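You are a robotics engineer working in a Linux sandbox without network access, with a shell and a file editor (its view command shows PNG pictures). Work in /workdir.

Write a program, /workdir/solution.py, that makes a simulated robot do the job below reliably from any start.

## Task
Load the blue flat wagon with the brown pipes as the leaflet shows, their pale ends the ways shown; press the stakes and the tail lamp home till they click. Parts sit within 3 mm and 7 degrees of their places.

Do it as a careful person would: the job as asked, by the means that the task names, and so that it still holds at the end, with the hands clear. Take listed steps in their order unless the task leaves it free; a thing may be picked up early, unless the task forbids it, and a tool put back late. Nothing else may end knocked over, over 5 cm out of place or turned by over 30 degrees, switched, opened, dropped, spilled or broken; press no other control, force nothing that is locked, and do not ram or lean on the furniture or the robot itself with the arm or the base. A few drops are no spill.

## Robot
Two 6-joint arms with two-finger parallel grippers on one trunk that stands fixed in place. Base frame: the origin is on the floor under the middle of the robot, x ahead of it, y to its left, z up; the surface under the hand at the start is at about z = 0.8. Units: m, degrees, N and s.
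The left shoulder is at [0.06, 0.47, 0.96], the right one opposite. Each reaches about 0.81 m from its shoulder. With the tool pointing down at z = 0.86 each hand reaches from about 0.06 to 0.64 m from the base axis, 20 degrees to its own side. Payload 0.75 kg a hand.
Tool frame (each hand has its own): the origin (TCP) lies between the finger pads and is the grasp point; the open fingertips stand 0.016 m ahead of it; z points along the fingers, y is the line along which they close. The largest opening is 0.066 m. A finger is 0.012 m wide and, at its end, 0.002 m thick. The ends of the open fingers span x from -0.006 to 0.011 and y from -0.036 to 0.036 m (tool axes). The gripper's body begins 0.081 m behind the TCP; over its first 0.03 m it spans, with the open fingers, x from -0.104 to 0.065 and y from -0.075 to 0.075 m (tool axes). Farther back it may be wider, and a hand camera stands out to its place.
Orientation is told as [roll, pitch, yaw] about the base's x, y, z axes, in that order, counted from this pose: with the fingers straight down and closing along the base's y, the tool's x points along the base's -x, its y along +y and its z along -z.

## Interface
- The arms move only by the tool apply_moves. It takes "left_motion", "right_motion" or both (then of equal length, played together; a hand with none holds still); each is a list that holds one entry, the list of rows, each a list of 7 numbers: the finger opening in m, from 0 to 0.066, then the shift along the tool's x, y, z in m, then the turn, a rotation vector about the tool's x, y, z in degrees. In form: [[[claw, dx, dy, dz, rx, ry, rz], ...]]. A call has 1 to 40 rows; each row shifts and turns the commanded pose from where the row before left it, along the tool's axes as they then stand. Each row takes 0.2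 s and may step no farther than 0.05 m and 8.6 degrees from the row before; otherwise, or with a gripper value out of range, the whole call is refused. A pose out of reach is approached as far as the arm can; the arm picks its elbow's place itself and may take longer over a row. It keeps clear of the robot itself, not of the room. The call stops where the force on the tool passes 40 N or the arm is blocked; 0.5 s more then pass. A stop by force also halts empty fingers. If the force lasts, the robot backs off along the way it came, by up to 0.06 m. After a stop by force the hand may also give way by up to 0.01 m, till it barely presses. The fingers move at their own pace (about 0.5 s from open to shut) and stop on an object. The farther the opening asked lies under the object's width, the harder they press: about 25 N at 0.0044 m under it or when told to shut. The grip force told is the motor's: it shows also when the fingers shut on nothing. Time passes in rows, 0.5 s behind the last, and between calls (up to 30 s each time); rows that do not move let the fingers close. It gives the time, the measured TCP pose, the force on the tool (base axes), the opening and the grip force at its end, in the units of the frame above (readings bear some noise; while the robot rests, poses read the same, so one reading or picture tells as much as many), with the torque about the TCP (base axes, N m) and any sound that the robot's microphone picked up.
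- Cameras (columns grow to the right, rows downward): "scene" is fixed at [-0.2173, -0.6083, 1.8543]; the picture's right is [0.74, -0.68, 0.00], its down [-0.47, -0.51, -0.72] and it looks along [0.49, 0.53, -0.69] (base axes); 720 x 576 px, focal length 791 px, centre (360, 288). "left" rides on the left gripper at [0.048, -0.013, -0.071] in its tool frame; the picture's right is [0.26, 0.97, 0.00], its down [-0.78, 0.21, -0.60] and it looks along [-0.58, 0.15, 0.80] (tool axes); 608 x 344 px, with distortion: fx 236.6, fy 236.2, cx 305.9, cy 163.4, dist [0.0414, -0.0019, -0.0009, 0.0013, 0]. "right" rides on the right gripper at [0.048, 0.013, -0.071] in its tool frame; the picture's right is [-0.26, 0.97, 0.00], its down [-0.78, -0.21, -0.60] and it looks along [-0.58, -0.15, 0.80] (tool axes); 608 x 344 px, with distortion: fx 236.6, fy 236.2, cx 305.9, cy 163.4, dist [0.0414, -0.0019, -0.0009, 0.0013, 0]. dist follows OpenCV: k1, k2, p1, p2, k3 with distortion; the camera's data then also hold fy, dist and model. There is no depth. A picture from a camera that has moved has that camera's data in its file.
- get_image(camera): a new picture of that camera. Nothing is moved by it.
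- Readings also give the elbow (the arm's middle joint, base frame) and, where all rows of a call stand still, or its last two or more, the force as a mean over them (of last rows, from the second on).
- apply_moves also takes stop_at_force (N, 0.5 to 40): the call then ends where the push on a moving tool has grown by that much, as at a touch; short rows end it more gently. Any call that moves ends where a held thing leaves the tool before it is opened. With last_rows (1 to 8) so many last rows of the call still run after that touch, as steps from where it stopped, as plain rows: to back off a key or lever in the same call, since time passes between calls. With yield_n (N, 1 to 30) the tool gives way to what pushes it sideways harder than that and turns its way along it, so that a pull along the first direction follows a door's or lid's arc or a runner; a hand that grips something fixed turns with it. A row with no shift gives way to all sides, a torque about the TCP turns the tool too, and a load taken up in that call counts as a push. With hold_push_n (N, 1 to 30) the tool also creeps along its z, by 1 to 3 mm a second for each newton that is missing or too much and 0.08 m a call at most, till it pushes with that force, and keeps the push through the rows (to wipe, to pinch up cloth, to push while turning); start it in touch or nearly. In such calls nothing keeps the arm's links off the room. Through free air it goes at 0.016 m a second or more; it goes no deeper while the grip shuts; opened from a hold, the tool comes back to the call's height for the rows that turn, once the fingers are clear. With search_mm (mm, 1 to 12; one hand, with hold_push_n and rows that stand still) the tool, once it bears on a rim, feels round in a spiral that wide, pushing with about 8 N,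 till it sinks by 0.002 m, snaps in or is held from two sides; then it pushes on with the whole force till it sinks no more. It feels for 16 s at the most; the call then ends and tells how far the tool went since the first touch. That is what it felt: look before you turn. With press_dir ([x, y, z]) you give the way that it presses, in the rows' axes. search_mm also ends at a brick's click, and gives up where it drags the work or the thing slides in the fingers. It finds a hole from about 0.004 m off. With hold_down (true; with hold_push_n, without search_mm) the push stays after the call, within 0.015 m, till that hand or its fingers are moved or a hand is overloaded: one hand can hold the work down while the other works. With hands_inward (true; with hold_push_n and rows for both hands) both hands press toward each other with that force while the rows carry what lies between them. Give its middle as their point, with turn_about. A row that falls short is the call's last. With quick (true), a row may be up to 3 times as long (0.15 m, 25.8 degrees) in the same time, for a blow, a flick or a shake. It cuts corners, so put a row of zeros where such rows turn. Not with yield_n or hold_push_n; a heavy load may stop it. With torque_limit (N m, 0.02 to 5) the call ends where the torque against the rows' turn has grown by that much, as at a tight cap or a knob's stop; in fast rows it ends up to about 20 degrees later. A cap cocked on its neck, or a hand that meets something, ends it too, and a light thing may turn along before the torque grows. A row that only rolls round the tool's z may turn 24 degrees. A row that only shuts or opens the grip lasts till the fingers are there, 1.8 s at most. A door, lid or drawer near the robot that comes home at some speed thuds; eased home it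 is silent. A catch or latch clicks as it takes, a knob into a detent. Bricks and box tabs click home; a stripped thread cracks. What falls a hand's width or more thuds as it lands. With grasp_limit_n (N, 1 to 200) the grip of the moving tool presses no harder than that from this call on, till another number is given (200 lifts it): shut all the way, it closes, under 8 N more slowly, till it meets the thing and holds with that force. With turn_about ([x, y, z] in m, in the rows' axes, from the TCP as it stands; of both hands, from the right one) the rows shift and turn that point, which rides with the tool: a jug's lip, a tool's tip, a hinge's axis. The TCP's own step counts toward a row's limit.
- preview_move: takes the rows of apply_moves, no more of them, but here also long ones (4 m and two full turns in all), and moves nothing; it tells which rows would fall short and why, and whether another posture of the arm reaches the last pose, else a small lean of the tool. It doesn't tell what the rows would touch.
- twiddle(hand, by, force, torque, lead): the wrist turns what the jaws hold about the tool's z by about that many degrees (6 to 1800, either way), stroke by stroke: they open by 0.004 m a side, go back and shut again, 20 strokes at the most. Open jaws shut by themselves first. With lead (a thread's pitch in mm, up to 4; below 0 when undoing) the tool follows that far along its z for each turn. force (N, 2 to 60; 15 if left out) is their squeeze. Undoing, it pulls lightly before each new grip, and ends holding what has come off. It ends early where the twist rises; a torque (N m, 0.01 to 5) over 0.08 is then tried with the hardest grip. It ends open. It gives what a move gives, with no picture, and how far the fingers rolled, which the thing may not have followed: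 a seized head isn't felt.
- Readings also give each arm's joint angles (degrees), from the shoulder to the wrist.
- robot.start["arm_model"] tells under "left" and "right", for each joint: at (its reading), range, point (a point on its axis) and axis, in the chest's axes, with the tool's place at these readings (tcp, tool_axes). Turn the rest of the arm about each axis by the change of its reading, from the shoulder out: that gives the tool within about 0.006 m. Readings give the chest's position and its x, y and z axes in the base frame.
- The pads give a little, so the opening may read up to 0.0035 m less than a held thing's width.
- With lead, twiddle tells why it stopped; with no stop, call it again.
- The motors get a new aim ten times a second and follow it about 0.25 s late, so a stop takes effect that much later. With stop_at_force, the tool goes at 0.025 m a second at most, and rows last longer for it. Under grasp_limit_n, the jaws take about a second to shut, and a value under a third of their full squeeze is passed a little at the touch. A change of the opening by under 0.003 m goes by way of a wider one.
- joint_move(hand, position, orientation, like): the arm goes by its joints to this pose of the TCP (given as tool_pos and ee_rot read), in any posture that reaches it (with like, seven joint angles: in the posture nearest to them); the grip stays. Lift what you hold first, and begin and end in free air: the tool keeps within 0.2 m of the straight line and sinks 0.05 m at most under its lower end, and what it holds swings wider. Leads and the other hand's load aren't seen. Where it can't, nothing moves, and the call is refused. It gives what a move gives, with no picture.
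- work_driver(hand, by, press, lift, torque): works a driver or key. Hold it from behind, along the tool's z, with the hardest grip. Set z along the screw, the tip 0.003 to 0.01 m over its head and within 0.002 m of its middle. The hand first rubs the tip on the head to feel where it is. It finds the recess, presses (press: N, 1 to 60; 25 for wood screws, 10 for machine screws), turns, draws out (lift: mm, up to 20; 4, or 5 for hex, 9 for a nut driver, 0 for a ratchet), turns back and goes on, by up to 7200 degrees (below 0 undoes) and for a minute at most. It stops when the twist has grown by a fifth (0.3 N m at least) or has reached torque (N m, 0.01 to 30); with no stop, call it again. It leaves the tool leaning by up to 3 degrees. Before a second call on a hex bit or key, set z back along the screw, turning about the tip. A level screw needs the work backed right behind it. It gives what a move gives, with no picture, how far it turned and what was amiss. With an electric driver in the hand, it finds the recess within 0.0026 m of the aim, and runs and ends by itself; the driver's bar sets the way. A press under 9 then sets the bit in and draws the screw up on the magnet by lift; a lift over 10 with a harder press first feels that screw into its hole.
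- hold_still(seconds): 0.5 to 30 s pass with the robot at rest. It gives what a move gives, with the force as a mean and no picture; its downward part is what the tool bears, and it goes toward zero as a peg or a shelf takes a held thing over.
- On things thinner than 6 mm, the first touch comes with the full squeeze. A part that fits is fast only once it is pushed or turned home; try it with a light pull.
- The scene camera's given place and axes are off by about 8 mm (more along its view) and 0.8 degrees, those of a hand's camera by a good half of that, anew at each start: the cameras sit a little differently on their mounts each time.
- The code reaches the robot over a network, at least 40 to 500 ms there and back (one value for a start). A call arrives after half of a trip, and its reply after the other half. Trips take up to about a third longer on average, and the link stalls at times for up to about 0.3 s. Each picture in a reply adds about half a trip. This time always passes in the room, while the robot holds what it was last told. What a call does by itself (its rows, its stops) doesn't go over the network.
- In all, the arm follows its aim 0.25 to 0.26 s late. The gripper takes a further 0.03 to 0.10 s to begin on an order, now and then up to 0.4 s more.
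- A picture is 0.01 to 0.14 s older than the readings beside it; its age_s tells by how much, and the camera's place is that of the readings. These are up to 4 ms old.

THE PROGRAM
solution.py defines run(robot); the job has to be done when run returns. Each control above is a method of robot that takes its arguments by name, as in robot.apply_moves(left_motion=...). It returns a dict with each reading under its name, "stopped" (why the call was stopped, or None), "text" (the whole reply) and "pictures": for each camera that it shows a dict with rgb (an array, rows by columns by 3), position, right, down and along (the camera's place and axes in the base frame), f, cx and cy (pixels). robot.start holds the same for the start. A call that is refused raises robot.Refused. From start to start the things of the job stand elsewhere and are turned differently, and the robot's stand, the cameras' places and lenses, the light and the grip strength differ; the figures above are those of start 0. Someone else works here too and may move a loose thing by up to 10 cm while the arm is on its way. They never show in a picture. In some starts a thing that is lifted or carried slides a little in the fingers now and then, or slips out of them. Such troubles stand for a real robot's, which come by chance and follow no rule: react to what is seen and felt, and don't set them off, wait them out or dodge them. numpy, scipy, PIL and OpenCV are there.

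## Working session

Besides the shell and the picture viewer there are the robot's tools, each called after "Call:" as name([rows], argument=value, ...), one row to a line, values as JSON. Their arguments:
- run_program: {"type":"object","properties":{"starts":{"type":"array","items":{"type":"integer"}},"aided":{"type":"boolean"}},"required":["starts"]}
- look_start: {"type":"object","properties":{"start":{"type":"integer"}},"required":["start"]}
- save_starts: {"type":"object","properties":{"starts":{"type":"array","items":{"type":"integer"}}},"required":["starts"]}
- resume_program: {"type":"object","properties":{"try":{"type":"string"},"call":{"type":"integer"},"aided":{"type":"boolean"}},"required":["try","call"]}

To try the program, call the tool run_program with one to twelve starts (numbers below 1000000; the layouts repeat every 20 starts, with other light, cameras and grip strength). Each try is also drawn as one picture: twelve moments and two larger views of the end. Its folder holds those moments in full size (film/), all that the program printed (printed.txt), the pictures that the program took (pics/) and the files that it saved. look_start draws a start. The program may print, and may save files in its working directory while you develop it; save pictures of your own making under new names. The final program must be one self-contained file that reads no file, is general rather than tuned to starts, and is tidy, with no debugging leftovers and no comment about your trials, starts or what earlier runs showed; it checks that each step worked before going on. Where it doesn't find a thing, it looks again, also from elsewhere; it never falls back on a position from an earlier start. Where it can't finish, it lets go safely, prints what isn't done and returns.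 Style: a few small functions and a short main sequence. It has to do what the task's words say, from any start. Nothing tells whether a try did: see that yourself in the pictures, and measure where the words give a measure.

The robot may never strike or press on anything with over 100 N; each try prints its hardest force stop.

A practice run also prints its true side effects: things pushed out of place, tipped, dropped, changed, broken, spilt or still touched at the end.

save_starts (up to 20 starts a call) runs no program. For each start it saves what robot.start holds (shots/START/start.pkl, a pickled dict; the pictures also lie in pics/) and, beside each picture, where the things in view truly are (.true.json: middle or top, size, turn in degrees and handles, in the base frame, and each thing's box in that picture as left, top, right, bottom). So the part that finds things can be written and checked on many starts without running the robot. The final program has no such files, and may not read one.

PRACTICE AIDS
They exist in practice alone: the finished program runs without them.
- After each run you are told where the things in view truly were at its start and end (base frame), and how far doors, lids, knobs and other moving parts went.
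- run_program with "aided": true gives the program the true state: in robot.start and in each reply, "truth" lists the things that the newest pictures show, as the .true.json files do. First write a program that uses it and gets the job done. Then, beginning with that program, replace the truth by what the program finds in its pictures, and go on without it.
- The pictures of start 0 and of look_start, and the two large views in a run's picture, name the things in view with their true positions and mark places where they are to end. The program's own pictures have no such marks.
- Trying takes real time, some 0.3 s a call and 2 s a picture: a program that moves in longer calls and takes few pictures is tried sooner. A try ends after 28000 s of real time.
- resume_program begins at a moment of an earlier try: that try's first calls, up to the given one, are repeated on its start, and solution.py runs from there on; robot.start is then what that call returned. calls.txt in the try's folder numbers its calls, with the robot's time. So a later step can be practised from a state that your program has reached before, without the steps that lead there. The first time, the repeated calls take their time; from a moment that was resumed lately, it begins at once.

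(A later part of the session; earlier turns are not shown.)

```bash
cd /workdir; wc -l src/*; cat build.sh; cat src/a_geometry.py src/c_arm.py
```

```text
   122 src/a_geometry.py
   171 src/b_vision.py
   259 src/c_arm.py
    83 src/d_scene.py
   299 src/e_parts.py
   163 src/f_motion.py
    72 src/g_bench.py
   222 src/h_plan.py
   303 src/i_handle.py
   160 src/j_main.py
    32 src/x_dev.py
     8 src/y_dig.py
    10 src/y_peek.py
    25 src/y_press.py
    32 src/y_res.py
    27 src/y_spiral.py
  1988 total
#!/bin/bash
# build.sh [experiment]: dev build; build.sh final: strips DBG lines
cd /workdir/src
if [ "$1" = final ]; then cat [a-w]_*.py | grep -v '# DBG$' > ../solution.py; else cat [a-w]_*.py x_dev.py $1 > ../solution.py; fi
python -m py_compile ../solution.py && wc -l ../solution.py
"""Loads the pipe wagon as its leaflet shows.

Lengths are in mm and angles in degrees. Poses are 4x4 matrices in the wagon's frame: the origin
is on the loading board under the wagon's middle, y runs along the wagon away from its lamp pin,
z is up. Each arm finds its own place and joint errors in that frame by looking at the wagon.
"""
import contextlib
import copy
import itertools
from dataclasses import dataclass

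import cv2
import numpy as np
from scipy.ndimage import gaussian_filter1d
from scipy.spatial.transform import Rotation


class Setback(Exception):
    """A step did not work out."""


def report(setback):
    print(f"Setback: {setback}.")
    note("SETBACK", str(setback))  # DBG


# ---------------------------------------------------------------- poses and solids

X, Y, Z = np.eye(3)


def shift(x=0.0, y=0.0, z=0.0):
    place = np.stack(np.broadcast_arrays(x, y, z), -1)
    pose = np.tile(np.eye(4), place.shape[:-1] + (1, 1))
    pose[..., :3, 3] = place
    return pose


def spin(axis, angle):
    angle = np.radians(angle)
    i, j = {"x": (1, 2), "y": (2, 0), "z": (0, 1)}[axis]
    pose = np.tile(np.eye(4), np.shape(angle) + (1, 1))
    pose[..., i, i] = pose[..., j, j] = np.cos(angle)
    pose[..., j, i], pose[..., i, j] = np.sin(angle), -np.sin(angle)
    return pose


def twist(step):
    """The pose for a shift followed by a rotation vector."""
    step = np.array(step, float)
    pose = shift(step[..., 0], step[..., 1], step[..., 2])
    pose[..., :3, :3] = Rotation.from_rotvec(step[..., 3:], degrees=True).as_matrix()
    return pose


def untwist(pose):
    turn = Rotation.from_matrix(pose[..., :3, :3].copy()).as_rotvec(degrees=True)
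    return np.concatenate([pose[..., :3, 3], turn], -1)


def inv(pose):
    return np.linalg.inv(pose)


def norm(vector):
    return np.linalg.norm(vector, axis=-1)


def unit(vector):
    return vector / (norm(vector)[..., None] + 1e-12)


def moved(pose, points):
    return points @ np.swapaxes(pose[..., :3, :3], -1, -2) + pose[..., None, :3, 3]


def combinations(*values):
    """One flat array for each argument; together they run through all combinations."""
    return [grid.ravel().astype(float) for grid in np.meshgrid(*values, indexing="ij")]


class Solid:
    """A box, or a cylinder about its z axis."""

    def __init__(self, pose, half, is_round=False):
        self.pose, self.half, self.is_round = pose, np.array(half, float), is_round
        self.extent = np.abs(pose[:3, :3]) @ self.half

    def at(self, pose):
        return Solid(pose @ self.pose, self.half, self.is_round)

    def distance(self, points):
        local = np.abs((points - self.pose[:3, 3]) @ self.pose[:3, :3])
        if self.is_round:
            over = np.stack([norm(local[..., :2]), local[..., 2]], -1) - self.half[1:]
        else:
            over = local - self.half
        return norm(np.maximum(over, 0)) + np.minimum(over.max(-1), 0)


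def box(*spans):
    spans = np.array(spans, float)
    return Solid(shift(*spans.mean(1)), np.abs(spans[:, 1] - spans[:, 0]) / 2)


def post(x, y, radius, low, high):
    return Solid(shift(x, y, (low + high) / 2), [radius, radius, (high - low) / 2], True)


def distance(points, solids, limit=40.0):
    """How far each point is from the nearest solid, up to a limit."""
    flat = points.reshape(-1, 3)
    result = np.full(len(flat), limit)
    x, y, z = np.ascontiguousarray(flat.T)
    for solid in solids:
        (cx, cy, cz), (rx, ry, rz) = solid.pose[:3, 3], solid.extent + limit
        near = np.flatnonzero((abs(z - cz) < rz) & (abs(y - cy) < ry) & (abs(x - cx) < rx))
        if len(near):
            result[near] = np.minimum(result[near], solid.distance(flat[near]))
    return result.reshape(points.shape[:-1])


# ---------------------------------------------------------------- the arms

UPPER_ARM, FOREARM, HAND = np.array([59.55, 0, 300]), 300.0, 199.7
JOINT_LOW = np.array([-170, -95, 24, -170, 7, -172])
JOINT_HIGH = np.array([80, 68, 148, 170, 122, 172])
WIDE_OPEN, FULL_SQUEEZE = 66.0, 200
# A finger's section by its z in the tool frame: z, its two ends in x, its inner and outer face.
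FINGER = np.array([(-62, -24, 32, 4, 24), (-30, -17, 22, 4, 19.5), (-12, -11, 14.5, 2.5, 14.1),
                   (16, -1.1, 8.4, 0, 2.3)])


def links(side, q):
    """The poses of elbow, wrist and tool, from the shoulder."""
    q = np.moveaxis(q, -1, 0)
    elbow = spin("z", side * q[0]) @ spin("y", q[1]) @ shift(*UPPER_ARM) @ spin("y", q[2] - 90)
    wrist = elbow @ shift(x=FOREARM) @ spin("x", side * q[3]) @ spin("y", q[4])
    return elbow, wrist, wrist @ spin("x", side * q[5]) @ spin("y", 90) @ shift(z=HAND)


def joints(side, tool):
    """The joint angles that come nearest to a tool pose given from the shoulder."""
    x, y, z = np.moveaxis(tool[..., :3, 3] - HAND * tool[..., :3, 2], -1, 0)
    span, upper = np.sqrt(x * x + y * y + z * z), norm(UPPER_ARM)
    crank, heading = np.degrees(np.arctan2(UPPER_ARM[0], UPPER_ARM[2])), np.degrees(np.arctan2(y, x))
    lift = np.arccos(np.clip((upper ** 2 + span ** 2 - FOREARM ** 2) / (2 * upper * span), -1, 1))
    bend = np.arccos(np.clip((span ** 2 - upper ** 2 - FOREARM ** 2) / (2 * upper * FOREARM), -1, 1))
    lean, bend = np.degrees(np.arctan2(np.hypot(x, y), z) - lift) - crank, np.degrees(bend) + crank
    m = spin("y", 90 - lean - bend) @ spin("z", -heading) @ tool @ spin("y", -90)
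    wrist = np.degrees([side * np.arctan2(m[..., 1, 0], -m[..., 2, 0]),
                        np.arccos(np.clip(m[..., 0, 0], -1, 1)),
                        side * np.arctan2(m[..., 0, 1], m[..., 0, 2])])
    return np.stack([side * heading, lean, bend, *wrist], -1)


def finger_section(z):
    return [np.interp(z, FINGER[:, 0], column) for column in FINGER.T[1:]]


def finger_outline(width):
    edges = []
    for s in (-1, 1):
        y = s * width / 2
        edges += [line((8.42, y + s * 2.3, 16), (14.15, y + s * 14.11, -12), -X, DARK, 24),
                  line((7.5, y, 16), (0, y, 16), s * Y, DARK, 10),
                  line((-1.12, y, 16), (-15.45, y + s * 3.77, -25), X, DARK, 30)]
    return np.vstack(edges)


def hand_balls(side):
    """Balls that fill the shut hand: x, y, z, radius, and which way each goes as the hand opens."""
    balls = []
    for z in (15, 13, 10.5, 7, 2, -4, -11, -19, -28, -38, -49, -60):
        low, high, inner, outer = finger_section(z)
        r = (outer - inner) / 2
        for x in np.linspace(low + 0.8 * r, high - 0.8 * r, 3):
            balls += [(x, s * (inner + r), z, r, s) for s in (-1, 1)]
    balls += [(x, y, -92, 22, 0) for x in (-12, 16) for y in np.linspace(-60, 60, 6)]
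    balls += [(55, 13 * side, -77, 17, 0), (45, 13 * side, -100, 20, 0)]
    balls += [(x, 0, z, 28, 0) for x in (-82, -55) for z in (-108, -128)]
    balls += [(0, 0, z, 39, 0) for z in (-130, -160, -190)]
    return np.array(balls)


class Joints:
    """Learns how far each joint rests from its aim, by its load and the way it last moved."""

    def __init__(self):
        self.gain = np.array([(0, 0, 0.33, 0), (2.6, 0, 0.35, 1.1), (3.4, 0, 0.4, 1.1),
                              (6, 0, 0.25, 2), (6, 0, 0.25, 2), (0, 0, 0.3, 0)])
        self.doubt = np.array([np.diag(np.square([s, 0.2, 0.12, s / 2])) for s in (0, 1, 1, 6, 6, 0)])

    @staticmethod
    def terms(side, q, way):
        elbow, wrist, tool = links(side, q[..., None, :] + np.vstack([np.zeros(6), 0.01 * np.eye(6)]))
        height = 0.3 * elbow[..., 2, 3] + 0.4 * wrist[..., 2, 3] + 0.3 * tool[..., 2, 3]
        load = np.degrees(height[..., :1] - height[..., 1:]) / 10
        return np.stack([load, np.ones_like(load), -way + 0 * load, -way * abs(load)], -1)

    def lag(self, side, q, way):
        return (self.terms(side, q, way) * self.gain).sum(-1)

    def learn(self, side, q, way, lag):
        for j, terms in enumerate(self.terms(side, q, way)):
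            doubt = self.doubt[j] + np.diag(np.square([0, 0.02, 0.015, 0]))
            gain = doubt @ terms / (terms @ doubt @ terms + 0.2 ** 2)
            if way[j]:
                self.gain[j] += gain * np.clip(lag[j] - terms @ self.gain[j], -1, 1)
                self.doubt[j] = doubt - np.outer(gain, terms @ doubt)


class Arm:
    """One arm with its camera, and what it has learnt about its own errors."""

    def __init__(self, robot, name):
        self.robot, self.name, self.side = robot, name, -1 if name == "left" else 1
        start = robot.start
        self.shoulder = np.round(1000 * np.array(start["chest position"])) + (60, -470 * self.side, 0)
        self.aim, self.command, self.has_clicked = None, None, False
        self.opening, self.squeeze = WIDE_OPEN, FULL_SQUEEZE
        self.read(start)
        self.soft, self.balls, self.sightings = Joints(), hand_balls(self.side), []
        self.given_mount = inv(links(self.side, self.q)[2]) @ self.told_camera(start["pictures"][name])
        self.mount = self.given_mount
        # The shoulder's place, the offsets of the joints and a small twist of the hand.
        self.errors = np.r_[self.shoulder - (0, 0, BOARD_HEIGHT), np.zeros(12)]
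        # What it holds, posed in the tool frame: as last seen, and as it is expected to sit.
        self.load, self.hold = None, None
        self.failed_holds = []
        self.tint, self.last_view = None, None

    def read(self, reply):
        turn = Rotation.from_euler("xyz", reply[self.name + "_ee_rot"], degrees=True).as_matrix()
        tool = shift(*(1000 * np.array(reply[self.name + "_tool_pos"]) - self.shoulder))
        tool[:3, :3] = turn * (-1, 1, -1)
        self.q = joints(self.side, tool)
        self.width, self.posture = 1000 * reply[self.name + "_width"], reply[self.name + "_joint angles"]
        self.has_clicked |= any(sound in str(reply.get("heard")) for sound in ("snap", "click"))
        self.force, self.reply = np.array(reply[self.name + "_contact_force"]), reply  # DBG

    def told_camera(self, picture):
        pose = shift(*(1000 * np.array(picture["position"]) - self.shoulder))
        axes = np.array([picture["right"], picture["down"], picture["along"]]).T
        pose[:3, :3] = Rotation.from_matrix(axes).as_matrix()
        return pose

    def tool(self, q=None, errors=None):
        q, errors = self.q if q is None else q, self.errors if errors is None else errors
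        return shift(*errors[:3]) @ links(self.side, q + errors[3:9])[2] @ twist(errors[9:])

    def solve(self, tool, reserve=0.0):
        """The joint readings that put the tool at a pose; NaN where the arm cannot."""
        q = joints(self.side, shift(*-self.errors[:3]) @ tool @ inv(twist(self.errors[9:])))
        q = q - self.errors[3:9]
        return np.where(((q > JOINT_LOW + reserve) & (q < JOINT_HIGH - reserve)).all(-1, keepdims=True), q, np.nan)

    def body(self, q, opening):
        """Centres and radii of balls that fill hand and arm."""
        elbow, wrist, _ = links(self.side, q + self.errors[3:9])
        hand = moved(self.tool(q), self.balls[:, :3] + np.multiply.outer(opening / 2, self.balls[:, 4:] * Y))
        forearm = moved(elbow, np.outer(np.linspace(0, FOREARM, 7), X))
        upper = elbow[..., None, :3, 3] * np.linspace(0.3, 0.85, 4)[:, None]
        limbs = np.concatenate([forearm, upper], -2) + self.errors[:3]
        return np.concatenate([hand, limbs], -2), np.r_[self.balls[:, 3], np.full(11, 42)]

    def take_command(self):
        """Gives the arm an aim that is known exactly, where it stands."""
        self.aim = self.q - self.soft.lag(self.side, self.q, 0)
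        self.command = pose = links(self.side, self.aim)[2]
        turn = Rotation.from_matrix(pose[:3, :3] * (-1, 1, -1)).as_euler("xyz", degrees=True)
        self.read(self.robot.joint_move(hand=self.name, orientation=turn.tolist(), like=list(self.posture),
                                        position=((pose[:3, 3] + self.shoulder) / 1000).tolist()))

    def send(self, aims, **options):
        """Plays joint aims as rows; what the robot's rounding takes from a row goes into the next."""
        rows = []
        for pose in links(self.side, aims)[2]:
            step = untwist(inv(self.command) @ pose)
            for left in range(int(max(norm(step[:3]) / 49, norm(step[3:]) / 8.5)) + 1, 0, -1):
                step = untwist(inv(self.command) @ pose) / left
                step = np.r_[step[:3].round(1), step[3:].round(3)]
                self.command = self.command @ twist(step)
                rows.append([self.opening / 1000, *(step[:3] / 1000), *step[3:]])
        for first in range(0, len(rows), 40):
            motion = {self.name + "_motion": [np.array(rows[first:first + 40]).tolist()]}
            reply = self.robot.apply_moves(**motion, **options)
            self.read(reply)
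            if reply["stopped"]:
                self.take_command()
                raise Setback(f"the {self.name} arm was stopped ({reply['stopped']})")
        self.aim = aims[-1]

    def grip(self, opening, squeeze=FULL_SQUEEZE):
        if (opening, squeeze) != (self.opening, self.squeeze):
            options = {"grasp_limit_n": squeeze} if squeeze != self.squeeze else {}
            self.opening, self.squeeze = opening, squeeze
            self.send(np.array([self.aim] * 3), **options)

    def follow(self, path, touching=False):
        """Moves along joint readings, one a row, aiming past the joints' sag and friction."""
        if np.isnan(path).any():
            raise Setback("the place is out of reach")
        ways, last, way = [], self.q, np.zeros(6)
        for q in path:
            moving = abs(q - last) > 0.03
            way, last = np.where(moving, np.sign(q - last), way), np.where(moving, q, last)
            ways.append(way)
        self.send(path - self.soft.lag(self.side, path, np.array(ways)))
        note("follow", self.name, path[-1], way, self.q, self.aim, self.force, self.reply[self.name + "_ft_torque"], touching, None)  # DBG
        if not touching:
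            astray = abs(self.q - path[-1]).max()
            self.soft.learn(self.side, self.q, way, self.q - self.aim)
            if astray > 3:
                note("astray", self.name, self.q - path[-1], self.force)  # DBG
                self.take_command()
            if astray > 7:
                raise Setback(f"the {self.name} arm did not get where it was sent")

    def look(self):
        picture = self.robot.get_image(camera=self.name)["pictures"][self.name]
        view = View(picture, joints(self.side, self.told_camera(picture) @ inv(self.given_mount)), self.width)
        self.locate(view)
        self.last_view = view
        note("view", self.name, view)  # DBG
        return view

    def locate(self, view, fingers=(-1, 1)):
        """Gives a picture its pose and masks the fingers in it."""
        view.pose = self.mount
        view.free[:] = 0
        view.free[3:-3, 3:-3] = 1
        for s in fingers:
            for levels in ((16, -12), (-12, -30), (-30, -45)):
                corners = [(x, s * (view.width / 2 + y), z) for z in levels for section in [finger_section(z)]
                           for x in section[:2] for y in section[2:]]
                hull = cv2.convexHull(np.clip(view.project(np.array(corners)), -3e3, 3e3).astype(np.int32))
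                cv2.fillConvexPoly(view.free, hull, 0)
                cv2.polylines(view.free, [hull], True, 0, 6)
        view.pose = self.tool(view.q) @ self.mount

    def find_fingers(self, views):
        """Finds how the camera sits on the hand from the fingers, which stay dark in all pictures."""
        mean = np.mean([view.rgb for view in views], 0).astype(np.float32)
        view = View({**views[0].lens, "rgb": np.minimum(mean, 130) + 25}, None, WIDE_OPEN)
        view.pose = self.given_mount
        edges = finger_outline(WIDE_OPEN)
        light = cv2.GaussianBlur(np.minimum(mean.max(2), 110), (0, 0), 1)
        places = np.stack(combinations(*[np.arange(-20, 20.1, step) for step in (1, 1, 2)]), -1)
        pixels, inward = view.project(edges[::2, :3] + places[:, None]), trace(view, edges[::2], np.eye(4))[3]
        contrast = (sample(light, pixels - 3 * inward) - sample(light, pixels + 3 * inward)).mean(1)
        fit = max((Fit([(view, edges)], shift(*place), (5, 5, 5, 0.4, 0.4, 0.4))
                   for place in places[np.argsort(-contrast)[:8]]), key=lambda fit: fit.share)
        note("fingers", self.name, untwist(fit.pose), fit.share)  # DBG
        self.mount = inv(fit.pose) @ self.given_mount
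        note("mount", self.name, self.mount)  # DBG
        return fit.share > 0.62

    def calibrate(self, view, fit):
        """Adds a sighting of the wagon and fits the arm's errors to all sightings."""
        floor = np.diag(np.square([0.25, 0.25, 0.25, 0.1, 0.1, 0.1]))
        whiten = np.linalg.cholesky(np.linalg.inv(fit.covariance + floor)).T
        self.sightings.append((view.q, inv(view.pose) @ fit.pose, whiten))
        q, wagon, whiten = map(np.array, zip(*self.sightings))
        usual = np.r_[self.errors[:2], self.shoulder[2] - BOARD_HEIGHT, np.zeros(12)]
        spread = np.r_[100, 100, 6, np.full(6, 2.5), np.full(3, 2.0), np.full(3, 0.5)]

        def misfit(errors):
            return np.einsum("nij,nj->ni", whiten, untwist(self.tool(q, errors) @ self.mount @ wagon))

        for round_ in range(6):
            now = misfit(self.errors)
            weight = 1 / np.sqrt(1 + (round_ > 1) * np.square(now).sum(1, keepdims=True) / 25)
            slopes = [(weight * (misfit(self.errors + 0.01 * e) - now)).ravel() * 100 for e in np.eye(15)]
            system = np.vstack([np.transpose(slopes), np.diag(1 / spread)])
            wanted = np.r_[-(weight * now).ravel(), (usual - self.errors) / spread]
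            self.errors = self.errors + np.linalg.lstsq(system, wanted, rcond=None)[0]
        self.locate(view)
        note("calibrated", self.name, self.errors, norm(now))  # DBG
```

```bash
cd /workdir; cat src/f_motion.py src/g_bench.py
```

```text
# ---------------------------------------------------------------- moving among things

def clearance(arm, q, solids, opening=None):
    """The least gap between solids and the arm with what it holds."""
    centres, radii = arm.body(q, opening or max(arm.opening, arm.width))
    if arm.load:
        load = arm.load.balls()
        centres = np.concatenate([centres, moved(arm.tool(q), load[:, :3])], -2)
        radii = np.r_[radii, load[:, 3]]
    return np.minimum((distance(centres, solids, 70.0) - radii).min(-1), 28)


def between(arm, start, end, step=5.0):
    """Joint readings on the way to `end`, so close that no part of the hand skips a step."""
    tools = arm.tool(np.linspace(start, end, 6))
    change = untwist(inv(tools[:-1]) @ tools[1:])
    length = (norm(change[:, :3]) + 2.5 * norm(change[:, 3:])).sum()
    return np.linspace(start, end, int(length / step) + 2)[1:]


def straight(arm, start, end, step=4.0):
    """Joint readings that take the tool along a straight line."""
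    change = untwist(inv(start) @ end)
    count = int((norm(change[:3]) + 2 * norm(change[3:])) / step) + 1
    return arm.solve(start @ twist(np.outer(np.arange(1, count + 1) / count, change)))


def branch_out(arm, goal, is_free):
    """Grows ways from both ends, first straight up and then ever more at random, until they meet."""
    trees, chance = ([[arm.q]], [[goal]]), np.random.default_rng(0)
    for attempt in range(1200):
        own, other = trees[attempt % 2], trees[1 - attempt % 2]
        slack, wildness = min(attempt / 700, 0.6), np.clip((attempt - 8) / 30, 0, 1)
        branch = own[int(len(own) * chance.random() ** (0.6 * wildness + 1e-6))]
        step, turn = wildness * chance.normal(size=(2, 3))
        step = unit(Z + 1.5 * step) * (35 + 30 * wildness * chance.uniform(-1, 1))
        via = arm.solve(shift(*step) @ arm.tool(branch[-1]) @ twist((0, 0, 0, *(7 * turn))))
        if not np.isnan(via[0]) and is_free(branch[-1], via, slack):
            own.append(branch + [via])
            for mate in (other[-1], min(other, key=lambda way: norm(way[-1] - via))):
                if is_free(via, mate[-1], slack):
                    return (own[-1] + mate[::-1])[::-1 if attempt % 2 else 1], slack
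    raise Setback("there is no free way")


def route(arm, goal, solids, margin):
    """Joint readings on a way that keeps clear of solids, less so only near its ends."""
    ends = np.array([arm.q, goal])
    end_gaps, end_places = clearance(arm, ends, solids) - 1.5, arm.tool(ends)[:, :3, 3]

    def is_free(start, end, slack):
        path = between(arm, start, end)
        for q in (path[::-6], path):
            wanted = np.minimum(margin, (end_gaps + 0.15 * norm(arm.tool(q)[:, None, :3, 3] - end_places)).min(1))
            if (clearance(arm, q, solids) < wanted - slack * np.maximum(wanted, 3)).any():
                return False
        return True

    stops, slack = ([arm.q, goal], 0) if is_free(arm.q, goal, 0) else branch_out(arm, goal, is_free)
    legs = []
    while len(stops) > 1:
        far = next(k for k in range(len(stops) - 1, 0, -1) if k == 1 or is_free(stops[0], stops[k], slack))
        legs.append(between(arm, stops[0], stops[far]))
        stops = stops[far:]
    note("route", len(legs), slack) if slack > 0.1 else None  # DBG
    return legs


def travel(arm, goal, solids, margin=16.0):
    """Moves to joint readings, slowly where things are near."""
    if np.isnan(goal[0]):
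        raise Setback("the place is out of reach")
    rows = []
    for path in route(arm, goal, solids, margin):
        gaps, index = clearance(arm, path, solids), -1
        while index < len(path) - 1:
            ahead = gaps[max(index - 4, 0):index + 10].min()
            index += int(np.clip(min(ahead / 4, (len(path) - index) / 2, len(rows) + 2), 1, 7))
            rows.append(path[index])
    arm.follow(np.array(rows))


def viewpoints(arm, target, ranges, solids, margin=16.0):
    """Joint readings from which the camera has a point in the clear part of its picture."""
    length, heading, tilt, roll = combinations(ranges, np.arange(0, 360, 30), (4, 16, 28, 40, 52), np.arange(0, 360, 20))
    eye = arm.mount[:3, 3]
    sight = shift(*eye) @ spin("z", 15 * arm.side) @ spin("y", -20)
    tool = (shift(*target) @ spin("z", heading) @ spin("y", 180 - tilt) @ spin("z", roll)
            @ shift(z=-length) @ inv(sight))
    q = arm.solve(tool)
    usable = ~np.isnan(q[:, 0]) & (abs(q[:, 3]) < 70) & (abs(q[:, 5]) < 150) & (q[:, 4] > 20) & (q[:, 2] > 32)
    q, tilt = q[usable], tilt[usable]
    free = clearance(arm, q, solids) >= margin
    return q[free], tilt[free]


def steepest_viewpoint(arm, target, length, solids):
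    """How awkward the best view of a point from about `length` away is, and its joint readings."""
    q, tilt = viewpoints(arm, target, length, solids)
    if not len(q):
        return np.inf, np.full(6, np.nan)
    costs = tilt + 0.1 * norm(q - arm.q) + 0.1 * abs(q[:, 3])
    return costs.min(), q[costs.argmin()]


def look_at(arm, target, length, solids):
    travel(arm, steepest_viewpoint(arm, target, length, solids)[1], solids)
    return arm.look()


def rest(arm, solids):
    """Draws the arm back to its own side."""
    goal = joints(arm.side, shift(210, 70 * arm.side, 130) @ spin("y", 180))
    if norm(goal - arm.q) > 5:
        travel(arm, goal, solids)


def find_wagon(arm, other):
    """The arm's first sighting of the wagon, from where it starts or from further places."""
    views = []
    known = other.errors[:2] - other.shoulder[:2] if other.sightings else None
    for x, y, lean in ((None, None, None), (270, 100, 15), (270, 40, 25), (300, 160, 0), (250, -20, 10)):
        if x is not None:
            goal = joints(arm.side, shift(*((x, y - 130 * (arm.side + 1) / 2, 1080) - arm.shoulder)) @ spin("y", 180 - lean))
            arm.follow(between(arm, arm.q, goal, 25))
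        views.append(arm.look())
        if len(views) < 2 or not arm.find_fingers(views):
            continue
        for view in views[::-1]:
            arm.locate(view)
            fit = search_wagon(view, (500, 100), 250) if known is None else search_wagon(view, -known, 70)
            if fit:
                arm.errors[:2] -= fit.pose[:2, 3]
                seen = inv(view.pose) @ fit.pose
                arm.locate(view)
                fit.pose = view.pose @ seen
                arm.calibrate(view, fit)
                return views
    raise Setback(f"the {arm.name} camera does not find the wagon")


def calibrate(arm, views, solids, count):
    """Looks at the wagon from postures as unlike as can be; returns the pictures."""
    for number in range(count):
        ranges = (300,) if number == 0 else (220, 280) if number < 3 else (150, 200, 260)
        q, tilt = viewpoints(arm, (0, -15, DECK), ranges, solids, 27 if number < 3 else 20)
        if not len(q):
            continue
        used = np.array([sighting[0] for sighting in arm.sightings])
        novelty = norm((q[:, None] - used) * (3, 1.5, 1, 1, 1, 0.6)).min(1)
        choice = np.argmax(np.minimum(novelty, 25 + 20 * number) - 0.8 * tilt - 0.1 * norm(q - arm.q))
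        travel(arm, q[choice], solids, 20)
        view = arm.look()
        views.append(view)
        fit = search_wagon(view, (0, 0), 36) if number < 3 else fit_wagon(view, WAGON, (5, 5, 5, 2, 2, 2))
        if fit:
            fit = fit_wagon(view, WAGON + [LEAFLET], (20, 20, 20, 5, 5, 5), fit.pose, FINE)
            note("wagon", untwist(fit.pose), fit.support, fit.share)  # DBG
            if fit.support > 60 and fit.share > 0.35:
                arm.calibrate(view, fit)
    return views



# ---------------------------------------------------------------- knowing where the parts are

LOOKOUTS = [(-125, -70), (-125, 60), (-135, 200), (-135, 340), (80, 30), (80, -80), (-115, -226), (25, -226)]
FURTHER_LOOKOUTS = [(0, -60), (0, 60), (-140, 470), (-70, -130), (90, -180), (-60, 150), (70, 110), (-50, -300), (70, -290)]
UNSEEN_PARTS = box((-200, 110), (-320, 560), (0, 82))


class Bench:
    """The two arms, and the parts as far as they are known."""

    def __init__(self, robot):
        self.left, self.right = self.arms = Arm(robot, "left"), Arm(robot, "right")
        self.loose, self.loaded, self.clutter = [], [], []

    def missing(self, kind):
        held = [arm.load for arm in self.arms if arm.load]
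        return kind.count - sum(part.kind is kind for part in self.loose + self.loaded + held)

    def solids(self, without=None):
        parts = [part for part in self.loose + self.loaded if part is not without]
        return FIXTURES + WAGON + [solid for part in parts for solid in part.solids()]

    def make_room(self, arm=None, further_solids=()):
        """Draws back all arms but one."""
        for other in self.arms:
            if other is not arm:
                rest(other, self.solids() + list(further_solids))

    def look_at(self, spots, length):
        """Colour maps of spots on the board, each from the arm on its side."""
        maps = []
        for x, y in sorted(spots, key=lambda spot: spot[1] < -150):
            arm = self.right if y < -150 else self.left
            self.make_room(arm)
            with contextlib.suppress(Setback):
                view = look_at(arm, (x, y, DECK * (x == 0)), length, self.solids() + [UNSEEN_PARTS])
                maps.append(ColourMap(view, arm.tint, self.solids()))
        return maps

    def search(self, maps, may_have_fallen):
        """Adds the missing parts that the pictures show."""
        known = np.vstack([(*PIN, DECK, 8), *[part.balls() for part in self.loose + self.loaded]])
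        for colours in maps:
            colours.erase(known[:, :3], known[:, 3])
        for kind in filter(self.missing, KINDS if maps else ()):
            self.loose += search_parts(maps, kind, self.missing(kind), self.solids(), may_have_fallen)

    def find_missing(self, near, may_have_fallen=True):
        """Looks for missing parts, first around a point, then all over the board and from closer by."""
        spots, maps = sorted(LOOKOUTS + FURTHER_LOOKOUTS, key=lambda spot: norm(spot - near[:2])), []
        for length, some in itertools.product((230, 175), (spots[:4], spots[4:9], spots[9:])):
            if any(map(self.missing, KINDS)):
                maps += self.look_at(some, length)
                self.search(maps, may_have_fallen)

    def get_bearings(self):
        """Each arm finds the wagon, learns its own errors and looks over its side of the board."""
        for arm in self.arms:
            arm.take_command()
        maps = []
        for arm, other, count in ((self.left, self.right, 8), (self.right, self.left, 6)):
            rest(other, self.solids() + [UNSEEN_PARTS] if other.sightings else [])
            views = calibrate(arm, find_wagon(arm, other), self.solids() + [UNSEEN_PARTS], count)
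            for view in views:
                arm.locate(view)
            arm.tint = board_tint(views)
            maps += [ColourMap(view, arm.tint, self.solids()) for view in views]
            maps += self.look_at([spot for spot in LOOKOUTS if (spot[1] < -150) == (arm is self.right)], 230)
        self.search(maps, False)
        self.find_missing(np.array((-130, 400)), False)
```

```bash
cd /workdir; cat src/h_plan.py src/j_main.py src/x_dev.py
```

```text
# ---------------------------------------------------------------- choosing how to hold a part

OUT_OF_REACH, AWKWARD = 1e3, 12.0
JOINT_RESERVE = np.array([3, 4, 7, 3, 4, 4])
APPROACH, TIPPED = 32, 40
CHANCE = np.random.default_rng(0)


def tip_hidden(arm, holds):
    """By how many degrees a stake's lower end is outside the part of the picture that the fingers leave clear."""
    x, _, z = (moved(holds, -36 * X[None])[:, 0] - arm.mount[:3, 3]).T
    return np.clip(abs(np.degrees(np.arctan2(-x, z)) - 13) - 7, 0, 12)


def mishap_costs(arm, holds):
    """Holds like those that have just failed are avoided."""
    return sum(0.5 + 1.5 * (norm(untwist(inv(hold) @ holds)) < 15) for hold in arm.failed_holds)


def hold_costs(arm, kind):
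    """What speaks against each hold: the part off balance, hard to see or near the palm."""
    palm = arm.balls[arm.balls[:, 4] == 0]
    gap = (distance(moved(inv(kind.holds), palm[:, :3]), kind.solids, 60.0) - palm[:, 3]).min(1)
    pads = (inv(kind.holds) @ PADS)[:, :3, 3]
    costs = OUT_OF_REACH * (gap < 4) + 0.03 * abs(pads[:, 0]) + 0.3 * abs(pads[:, 2])
    if kind is STAKE:
        costs += 0.5 * tip_hidden(arm, kind.holds) + 4 * (arm.name == "right")
    if kind is PIPE:
        costs += 3 * np.maximum(-kind.holds[:, 2, 0] * np.sign(kind.holds[:, 0, 0]) - 0.3, 0)
    return costs + mishap_costs(arm, kind.holds)


def tool_costs(arm, tools, openings, rise, solids, leeway=0.0, reserve=JOINT_RESERVE):
    """How awkward it is to have the tool at each pose, and on its way there and back."""
    tilt = np.degrees(np.arccos(np.clip(-tools[..., 2, 2], -1, 1)))
    costs, usable, crowding = np.square(tilt / 45), tilt < 70, np.zeros(tilt.shape)
    doubt = np.clip(np.r_[10 - arm.balls[:, 2], np.full(11, 200)] / 30, 0, 8)
    for stage, tool in enumerate([tools, shift(z=rise) @ tools, tools @ shift(z=-15), tools @ shift(z=-APPROACH)]):
        q = arm.solve(tool[usable], reserve)
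        usable[usable] = reached = ~np.isnan(q[:, 0])
        q = q[reached]
        centres, radii = arm.body(q, np.broadcast_to(openings, tilt.shape)[usable])
        gaps = distance(centres, solids, 60.0) - radii - doubt
        strain = np.square(np.maximum(60 - q[:, 2], 0) / 15) + np.square(np.maximum(30 - q[:, 4], 0) / 12)
        costs[usable] += (strain + np.square(q[:, 3] / 70) + np.square(q[:, 5] / 150)) / 2 * (stage < 2)
        crowding[usable] = np.maximum(crowding[usable], np.exp(-np.minimum(gaps, 20) / 2).sum(1) / 2)
        usable[usable] = gaps.min(1) > 0.3 - leeway
    return np.where(usable, costs + crowding, OUT_OF_REACH)


def reach_costs(arm, part, solids, holds, *slack):
    """For each hold, how awkward it is to have a part at its place, and its best pose there."""
    poses = part.pose @ part.kind.turns
    costs = tool_costs(arm, poses[:, None] @ inv(holds), part.opening(), part.rise(), solids, *slack)
    return costs.min(0), poses[costs.argmin(0)]


def reaches(arms, part, solids):
    return [reach_costs(arm, part, solids, part.kind.holds) for arm in arms]


@dataclass(eq=False)
class Move:
    """One arm takes a part, which it thinks of as being at `source`, and puts it at `target`."""
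    cost: float
    arm: Arm
    part: Part
    hold: np.ndarray
    source: np.ndarray
    target: Part
    opening: float
    is_askew: bool = False


def best_move(arms, part, picks, target, places):
    moves = []
    for arm, (pick, sources), (place, _) in zip(arms, picks, places):
        costs = pick + place + hold_costs(arm, part.kind)
        best = costs.argmin()
        moves.append(Move(costs[best], arm, part, part.kind.holds[best], sources[best], target, part.opening()))
    return min(moves, key=lambda move: move.cost)


def layovers(kind, solids, count=8):
    """Free places where a part can be put down and taken up anew."""
    x, y, yaw = combinations(range(-170, -84, 14), [*range(-120, 71, 14), 420, 500], (0, 30, 60, 90, 120, 150))
    fitting = {STAKE: yaw < 0, PIPE: yaw == 90, SADDLE: yaw >= 0, LAMP: yaw == 0}[kind]
    poses = (shift(x, y) @ spin("z", yaw) @ kind.rests[kind is PIPE])[fitting]
    if kind is PIPE:
        poses = np.concatenate([shift(*np.transpose(CRADLES), 16) @ spin("z", 90), poses])
    centres = moved(poses, kind.balls[:, :3])
    gaps = (distance(centres, [solid for solid in solids if solid not in GROUND]) - kind.balls[:, 3]).min(1)
    free = (gaps > 10) & (centres[..., 0] - kind.balls[:, 3] > BOARD[0][0]).all(1)
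    chosen = []
    for pose in poses[free][np.argsort(-np.minimum(gaps[free], 22), kind="stable")]:
        if all(norm((pose - other)[:3, 3]) + 60 * norm((pose - other)[:3, 0]) > 45 for other in chosen):
            chosen.append(pose)
    return [Part(kind, pose @ turn) for pose in chosen[:count] for turn in HALF_TURN[:1 + (kind is PIPE)]]


def squared(kind, holds):
    """Holds as they become when the pads shut and turn the part flat to them."""
    across = holds[:, :3, :3] @ np.vstack([kind.turns[:, :3, 1], Z, -Z]).T
    nearest = across[np.arange(len(holds)), :, across[:, 1].argmax(1)]
    turns = unit(np.cross(nearest, Y)) * np.degrees(np.arccos(np.minimum(nearest[:, 1:2], 1)))
    return PADS @ twist(np.c_[0 * turns, turns]) @ inv(PADS) @ holds


def pinch_poses(part, settings):
    place, heading, roll, lean, depth = settings.T
    return (shift(*moved(part.pose, np.outer(place, X)).T) @ spin("z", heading) @ spin("x", roll)
            @ spin("y", 180 + lean) @ shift(-3.6, 0, -depth))


def pinches(part, settings):
    """Tool poses that meet a part askew, the opening that each needs, and how unsure its hold is."""
    tools, roll = pinch_poses(part, settings), settings[:, 2]
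    x, y, z = np.moveaxis(moved(inv(tools) @ part.pose, part.kind.skin), -1, 0)
    low, high = finger_section(z)[:2]
    inside = np.minimum(np.minimum(x - low, high - x), 15 - z)
    sides = [(np.where(chosen, y, 20).min(1), np.where(chosen, y, -20).max(1))
             for chosen in (inside > -2, (inside > 2) & (z > -8), (inside > 4) & (z > -8))]
    width, gripped, well_gripped = np.diff(sides, axis=1)[:, 0]
    tools = tools @ shift(y=np.mean(sides[0], 0))
    tips = moved(tools, np.array([(3.6, 0, 16)]))[:, 0, 2] - 4.8 * abs(tools[:, 2, 0]) - (width / 2 + 4) * abs(tools[:, 2, 1])
    doubts = ((tools[:, :3, 1] @ part.pose[:3, 0] / 0.38) ** 4 + np.square(roll / 20) + np.square(width - gripped) / 6
              + np.square(np.maximum(part.width() - gripped, 0)) + np.clip(part.width() - well_gripped, 0, 4)
              + 4 * np.square(np.maximum(0.7 - tips, 0)))
    return tools, abs(width) + 5, doubts


def dig_out(bench, arm, part, extra):
    """Moves into the open for a part that is hemmed in or fallen, found by trying pinches and varying the best."""
    kind, solids = part.kind, bench.solids(part)
    leeway = 3.5 if part.roll() > TIPPED else 1.5
    grazing = [GROUND[0].at(shift(z=-4)), *solids[1:]]
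    settings = (0, 0, 0, 0, 13.5) + (kind.skin[:, 0].max(), 180, 36, 60, 5) * CHANCE.uniform(-1, 1, (600000, 5))
    tools = pinch_poses(part, settings)
    settings = settings[(abs(tools[:, :3, 1] @ part.pose[:3, 0]) < 0.7) & ~np.isnan(arm.solve(tools, JOINT_RESERVE)[:, 0])]
    settings = settings[np.argsort(pinches(part, settings[:20000])[2])[:6000]] if len(settings) else settings
    for spread in (6, 5, 4, 3, 2, 1.5, 1, 0):
        if not len(settings):
            return []
        tools, openings, doubts = pinches(part, settings)
        holds = inv(tools) @ part.pose
        overhead = distance(moved(tools @ squared(kind, holds), kind.balls[:, :3]) + 38 * Z, solids)
        doubts += (part.roll() > TIPPED) * np.square(np.maximum(15.5 - settings[:, 4], 0))
        costs = (doubts + np.maximum(9 - overhead, 0).sum(1) / 8 + mishap_costs(arm, holds)
                 + tool_costs(arm, tools, openings, part.rise(), grazing, 9))
        best = np.argsort(costs)[:60]
        changes = spread * np.array([0.6, 1.5, 1, 1, 0.3]) * CHANCE.normal(size=(25, len(best), 5))
        settings = np.vstack([settings[best], *(settings[best] + changes)])
    moves = []
    note("pinch", arm.name, costs[best[0]], doubts[best[0]], settings[0], openings[best[0]], np.degrees(np.arcsin(tools[best[0], :3, 1] @ part.pose[:3, 0])), overhead[best[0]].min())  # DBG
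    for spot in layovers(kind, solids + bench.clutter, 40):
        later = least_effort(bench, spot, solids + extra) + abs(spot.pose[1, 3]) / 300
        for target in tipping(part, spot):
            totals = costs[best] + reach_costs(arm, target, solids, squared(kind, holds[best]), leeway)[0]
            choice = best[totals.argmin()]
            moves.append(Move(totals.min() + later, arm, part, holds[choice], part.pose, target, openings[choice], True))
    return moves


def tipping(part, spot):
    """How a part is put on a spot: a saddle on its side or back goes on its edge, to fall a quarter turn."""
    if part.roll() < TIPPED:
        return [spot]
    roll, rise = (43, 3) if part.roll() < 135 else (125, 3.5)
    return [Part(SADDLE, shift(z=rise) @ spot.pose @ spin("x", way * roll)) for way in (-1, 1)]


def least_effort(bench, part, solids):
    return min(costs.min() for costs, _ in reaches(bench.arms, part, solids))


def plan(bench, parts, home, coming=()):
    """The first move of the cheapest way to bring one of the parts home, by a layover if need be.

    `coming` are the parts that will be on the wagon by the time this one goes there.
    """
    arms, kind = bench.arms, home.kind
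    extra = [solid for part in coming for solid in part.solids()]
    at_home = reaches(arms, home, bench.solids(parts[0] if len(parts) == 1 else None) + extra)
    if kind is LAMP:  # the left hand would have to lean close over the pipes
        at_home[0][0][:] += AWKWARD
    moves = [best_move(arms, part, reaches(arms, part, bench.solids(part) + extra), home, at_home) for part in parts]
    best = min(moves, key=lambda move: move.cost)
    least = best.cost
    if least > AWKWARD:
        at_parts = [reaches(arms, part, bench.solids(part)) for part in parts]
        solids = bench.solids(parts[0] if len(parts) == 1 else None)
        spots = layovers(kind, solids + bench.clutter)
        if kind is PIPE and home.pose[0, 3] > 0 and not coming:
            spots.append(Part(kind, shift(x=-2 * home.pose[0, 3]) @ home.pose))
        for spot in spots:
            at_spot = reaches(arms, spot, solids)
            second = best_move(arms, spot, reaches(arms, spot, solids + extra) if coming else at_spot, home, at_home)
            for part, at_part in zip(parts, at_parts):
                first = best_move(arms, part, at_part, spot, at_spot)
                if first.cost + second.cost + 3 < least:
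                    least, best = first.cost + second.cost + 3, first
    if least > 2 * AWKWARD:
        for move in [move for part in parts for arm in arms for move in dig_out(bench, arm, part, extra)]:
            if move.cost + AWKWARD / 3 < least:
                least, best = move.cost + AWKWARD / 3, move
    note("plan", kind.name, best.arm.name, least, best.target is home, (inv(best.hold) @ PADS)[:3, 3], best.source[:3, 3], best.target.pose[:3, 3], inv(best.hold)[:3, 1])  # DBG
    if least >= OUT_OF_REACH:
        raise Setback(f"no {kind.name} can be brought to its place")
    return best


def leaflet():
    """The parts at their places on the wagon, in the order of the leaflet's steps."""
    steps = [Part(STAKE, shift(x, y, STAKE_TOP - 40) @ UPRIGHT) for x, y in SOCKETS]
    for layer, pale_way in enumerate((-90, 90, -90)):
        height = 67.6 + 26.6 * layer
        steps += [Part(PIPE, shift(x, 0, height) @ spin("z", pale_way)) for x in (19, -19)]
        if layer < 2:
            steps += [Part(SADDLE, shift(0, y, height + 16.5)) for y in (-42, 42)]
    return steps + [Part(LAMP, shift(*PIN, DECK + 13) @ UPRIGHT)]


# ---------------------------------------------------------------- the job

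def is_in_line(part, home):
    """Whether a part lies at its place on the wagon, or only too far along it."""
    offset = abs(part.pose - home.pose)
    return home.is_on_wagon() and offset[0, 3] < 4 and offset[2, 3] < 6 and offset[:3, 0].max() < 0.12


def is_fast(move):
    """Whether a stake or the lamp has clicked home."""
    return move.arm.has_clicked and move.target.kind in (STAKE, LAMP) and move.target.is_on_wagon()


def carry(bench, move):
    """Makes a move; after a mishap the hand is freed first."""
    arm, move.arm.has_clicked = move.arm, False
    bench.make_room(arm)
    if not move.target.is_on_wagon():
        check_spot(bench, move)
    try:
        take(bench, move)
        if move.part.kind is PIPE and is_in_line(move.part, move.target):
            slide(arm, (move.target.pose - move.part.pose)[1, 3])
            release(arm, move.target)
        else:
            lift(arm, move.part, bench.solids())
            note("lifted", arm.width, arm.force)  # DBG
            put(bench, arm, move.target)
        arm.failed_holds.clear()
    except Setback:
        free_hand(bench, move)
        raise


def put_back(bench, arm, source):
    """Puts the load back where it came from, or else somewhere on the board."""
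    with contextlib.suppress(Setback):
        if is_holding(arm, source.kind):
            glide(arm, shift(z=Part(source.kind, arm.tool() @ arm.load.pose).rise()) @ arm.tool())
    for place in [source] + layovers(source.kind, bench.solids() + bench.clutter):
        with contextlib.suppress(Setback):
            if arm.load and is_holding(arm, source.kind):
                put(bench, arm, place)
    if arm.load and is_holding(arm, source.kind):
        let_go(bench, arm)


def free_hand(bench, move):
    """After a mishap, puts down what the hand still holds and opens it."""
    arm = move.arm
    arm.failed_holds.append(move.hold)
    with contextlib.suppress(Setback):
        if arm.load and not is_fast(move):
            put_back(bench, arm, move.part)
    if arm.opening == 0:
        release(arm, move.part)


def hemmed_in(bench, steps):
    """The loose parts that would be hard to take once the wagon is loaded."""
    load = [solid for step in steps for solid in step.solids()]
    return [part for part in bench.loose if part.kind is not STAKE
            and least_effort(bench, part, bench.solids(part) + load) > AWKWARD / 2]


def clear_away(bench, steps):
    """Moves parts that the load would hem in into the open."""
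    staying = []
    for _ in range(16):
        part = next((part for part in hemmed_in(bench, steps) if part not in staying), None)
        if not part:
            break
        staying.append(part)
        last = max(index for index, step in enumerate(steps) if step.kind is part.kind)
        with contextlib.suppress(Setback):
            move = plan(bench, [part], steps[last], steps[:last])
            if move.target is not steps[last]:
                staying.remove(part)
                make_move(bench, move)


def is_home(part, home, tolerance):
    return is_in_line(part, home) and abs(part.pose - home.pose)[1, 3] < (tolerance if part.kind is PIPE else 4)


def take_stock(bench, arm, place, is_likely=True):
    """Notes how a part lies that was let go at a place, or else searches for it."""
    missing = bench.missing(place.kind)
    can_be_told = place.roll() < TIPPED and not (place.kind is LAMP and place.is_on_wagon())
    part = inspect(bench, arm, place) if can_be_told else None
    if part and part.kind is PIPE and is_in_line(part, place):
        part.pose = shift(y=(part.pose - place.pose)[1, 3]) @ place.pose
    if part:
        return bench.loose.append(part)
    bench.find_missing(place.pose[:3, 3])
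    if is_likely and place.is_on_wagon() and bench.missing(place.kind) == missing:
        print(f"A {place.kind.name} that was put on the wagon shows neither there nor anywhere else.")
        bench.loose.append(Part(place.kind, place.pose))


def make_move(bench, move):
    """Makes a move and finds out how things lie after it."""
    arm, target, went_well = move.arm, move.target, True
    try:
        carry(bench, move)
    except Setback as setback:
        report(setback)
        went_well = False
    is_near = norm((arm.tool() - target.pose)[:2, 3]) < 90
    if is_fast(move):
        bench.loaded.append(target)
    elif went_well or is_near and target.is_on_wagon() and bench.missing(target.kind):
        take_stock(bench, arm, target, went_well)
    else:
        bench.find_missing(arm.tool()[:3, 3])


def bring_home(bench, home, tolerance=1.4):
    """Brings a part to its place on the wagon, however many moves that takes."""
    for attempt in range(14):
        for part in [part for part in bench.loose if part.kind is home.kind and part.kind in (PIPE, SADDLE)]:
            if is_home(part, home, min(tolerance + 0.2 * attempt, 2.6)):
                bench.loose.remove(part)
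                bench.loaded.append(home)
        if home in bench.loaded:
            return
        if bench.missing(home.kind):
            bench.find_missing(home.pose[:3, 3])
        parts = [part for part in bench.loose if part.kind is home.kind]
        if not parts:
            raise Setback(f"no {home.kind.name} is to be found")
        top = max(parts, key=lambda part: part.pose[2, 3])
        make_move(bench, plan(bench, [top] if top.pose[2, 3] > top.kind.rests[0][2, 3] + 6 else parts, home))
    raise Setback(f"a {home.kind.name} could not be put in place")


def recheck(bench, home):
    """Looks whether a pipe still lies at its place, and if not moves it back."""
    bench.loaded.remove(home)
    take_stock(bench, bench.right, home)
    bring_home(bench, home, 2.2)


def run(robot):
    robot = Spy(robot)  # DBG
    bench, steps = Bench(robot), leaflet()
    try:
        bench.get_bearings()
        clear_away(bench, steps)
        for home in steps:
            bring_home(bench, home)
        for home in steps[-3:-1]:
            recheck(bench, home)
    except (Setback, robot.Refused) as problem:
        left_over = ", ".join(step.kind.name for step in steps if step not in bench.loaded)
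        print(f"Not finished: {problem}. Still to go on the wagon: {left_over}.")
    with contextlib.suppress(Setback, robot.Refused):
        bench.make_room()
    print(round(robot.t), robot.n, round(time.process_time()))  # DBG
# ---------------------------------------------------------------- development only
import pickle, time, traceback
NOTES = []
LOGFILE = None
CURRENT = {}
def fmt(x):
    if isinstance(x, (np.ndarray, list, tuple)) and np.asarray(x).dtype != object and np.asarray(x).dtype.kind in 'fi':
        return '[' + ' '.join('%.2f' % v for v in np.ravel(x)) + ']'
    return '%.2f' % x if isinstance(x, (float, np.floating)) else str(x)
def note(kind, *a):
    global LOGFILE
    if LOGFILE is None: LOGFILE = open('log.txt', 'w'); CURRENT['pkl'] = open('notes.pkl', 'wb')
    rb = CURRENT.get('robot')
    if kind == 'view':
        v = a[1]; v.number = rb.n
        rec = (kind, a[0], dict(rgb=v.rgb, q=v.q, width=v.width, pose=v.pose, n=rb.n, truth=rb.truth, **v.lens)); a = (a[0], v.pose[:3, 3], v.pose[:3, 2])
    else: rec = (kind, *a)
    try: pickle.dump(rec, CURRENT['pkl']); CURRENT['pkl'].flush()
    except Exception: pass
    if kind not in ('mount', 'overlay') and (kind != 'follow' or a[-1]):
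        LOGFILE.write('%d %.0f %s %s\n' % (rb.n if rb else 0, rb.t if rb else 0, kind, ' '.join(fmt(x) for x in a))); LOGFILE.flush()
class Spy:
    def __init__(self, robot):
        self.robot, self.start, self.Refused, self.n, self.t, self.truth = robot, robot.start, robot.Refused, 0, 0, robot.start.get('truth')
        CURRENT['robot'] = self
    def __getattr__(self, name):
        def call(**k):
            r = getattr(self.robot, name)(**k); self.n += 1; self.t = r.get('time', self.t); self.truth = r.get('truth', self.truth)
            odd = {key: v for key, v in r.items() if not key.startswith(('left', 'right', 'chest')) and key not in ('text', 'pictures', 'truth', 'time') and v}
            if odd: note('reply', name, odd, [l for l in r['text'].split('\n') if not l.startswith(('left_', 'right_', 'chest', 'time', 'left joints', 'right joints'))])
            return r
        return call
```

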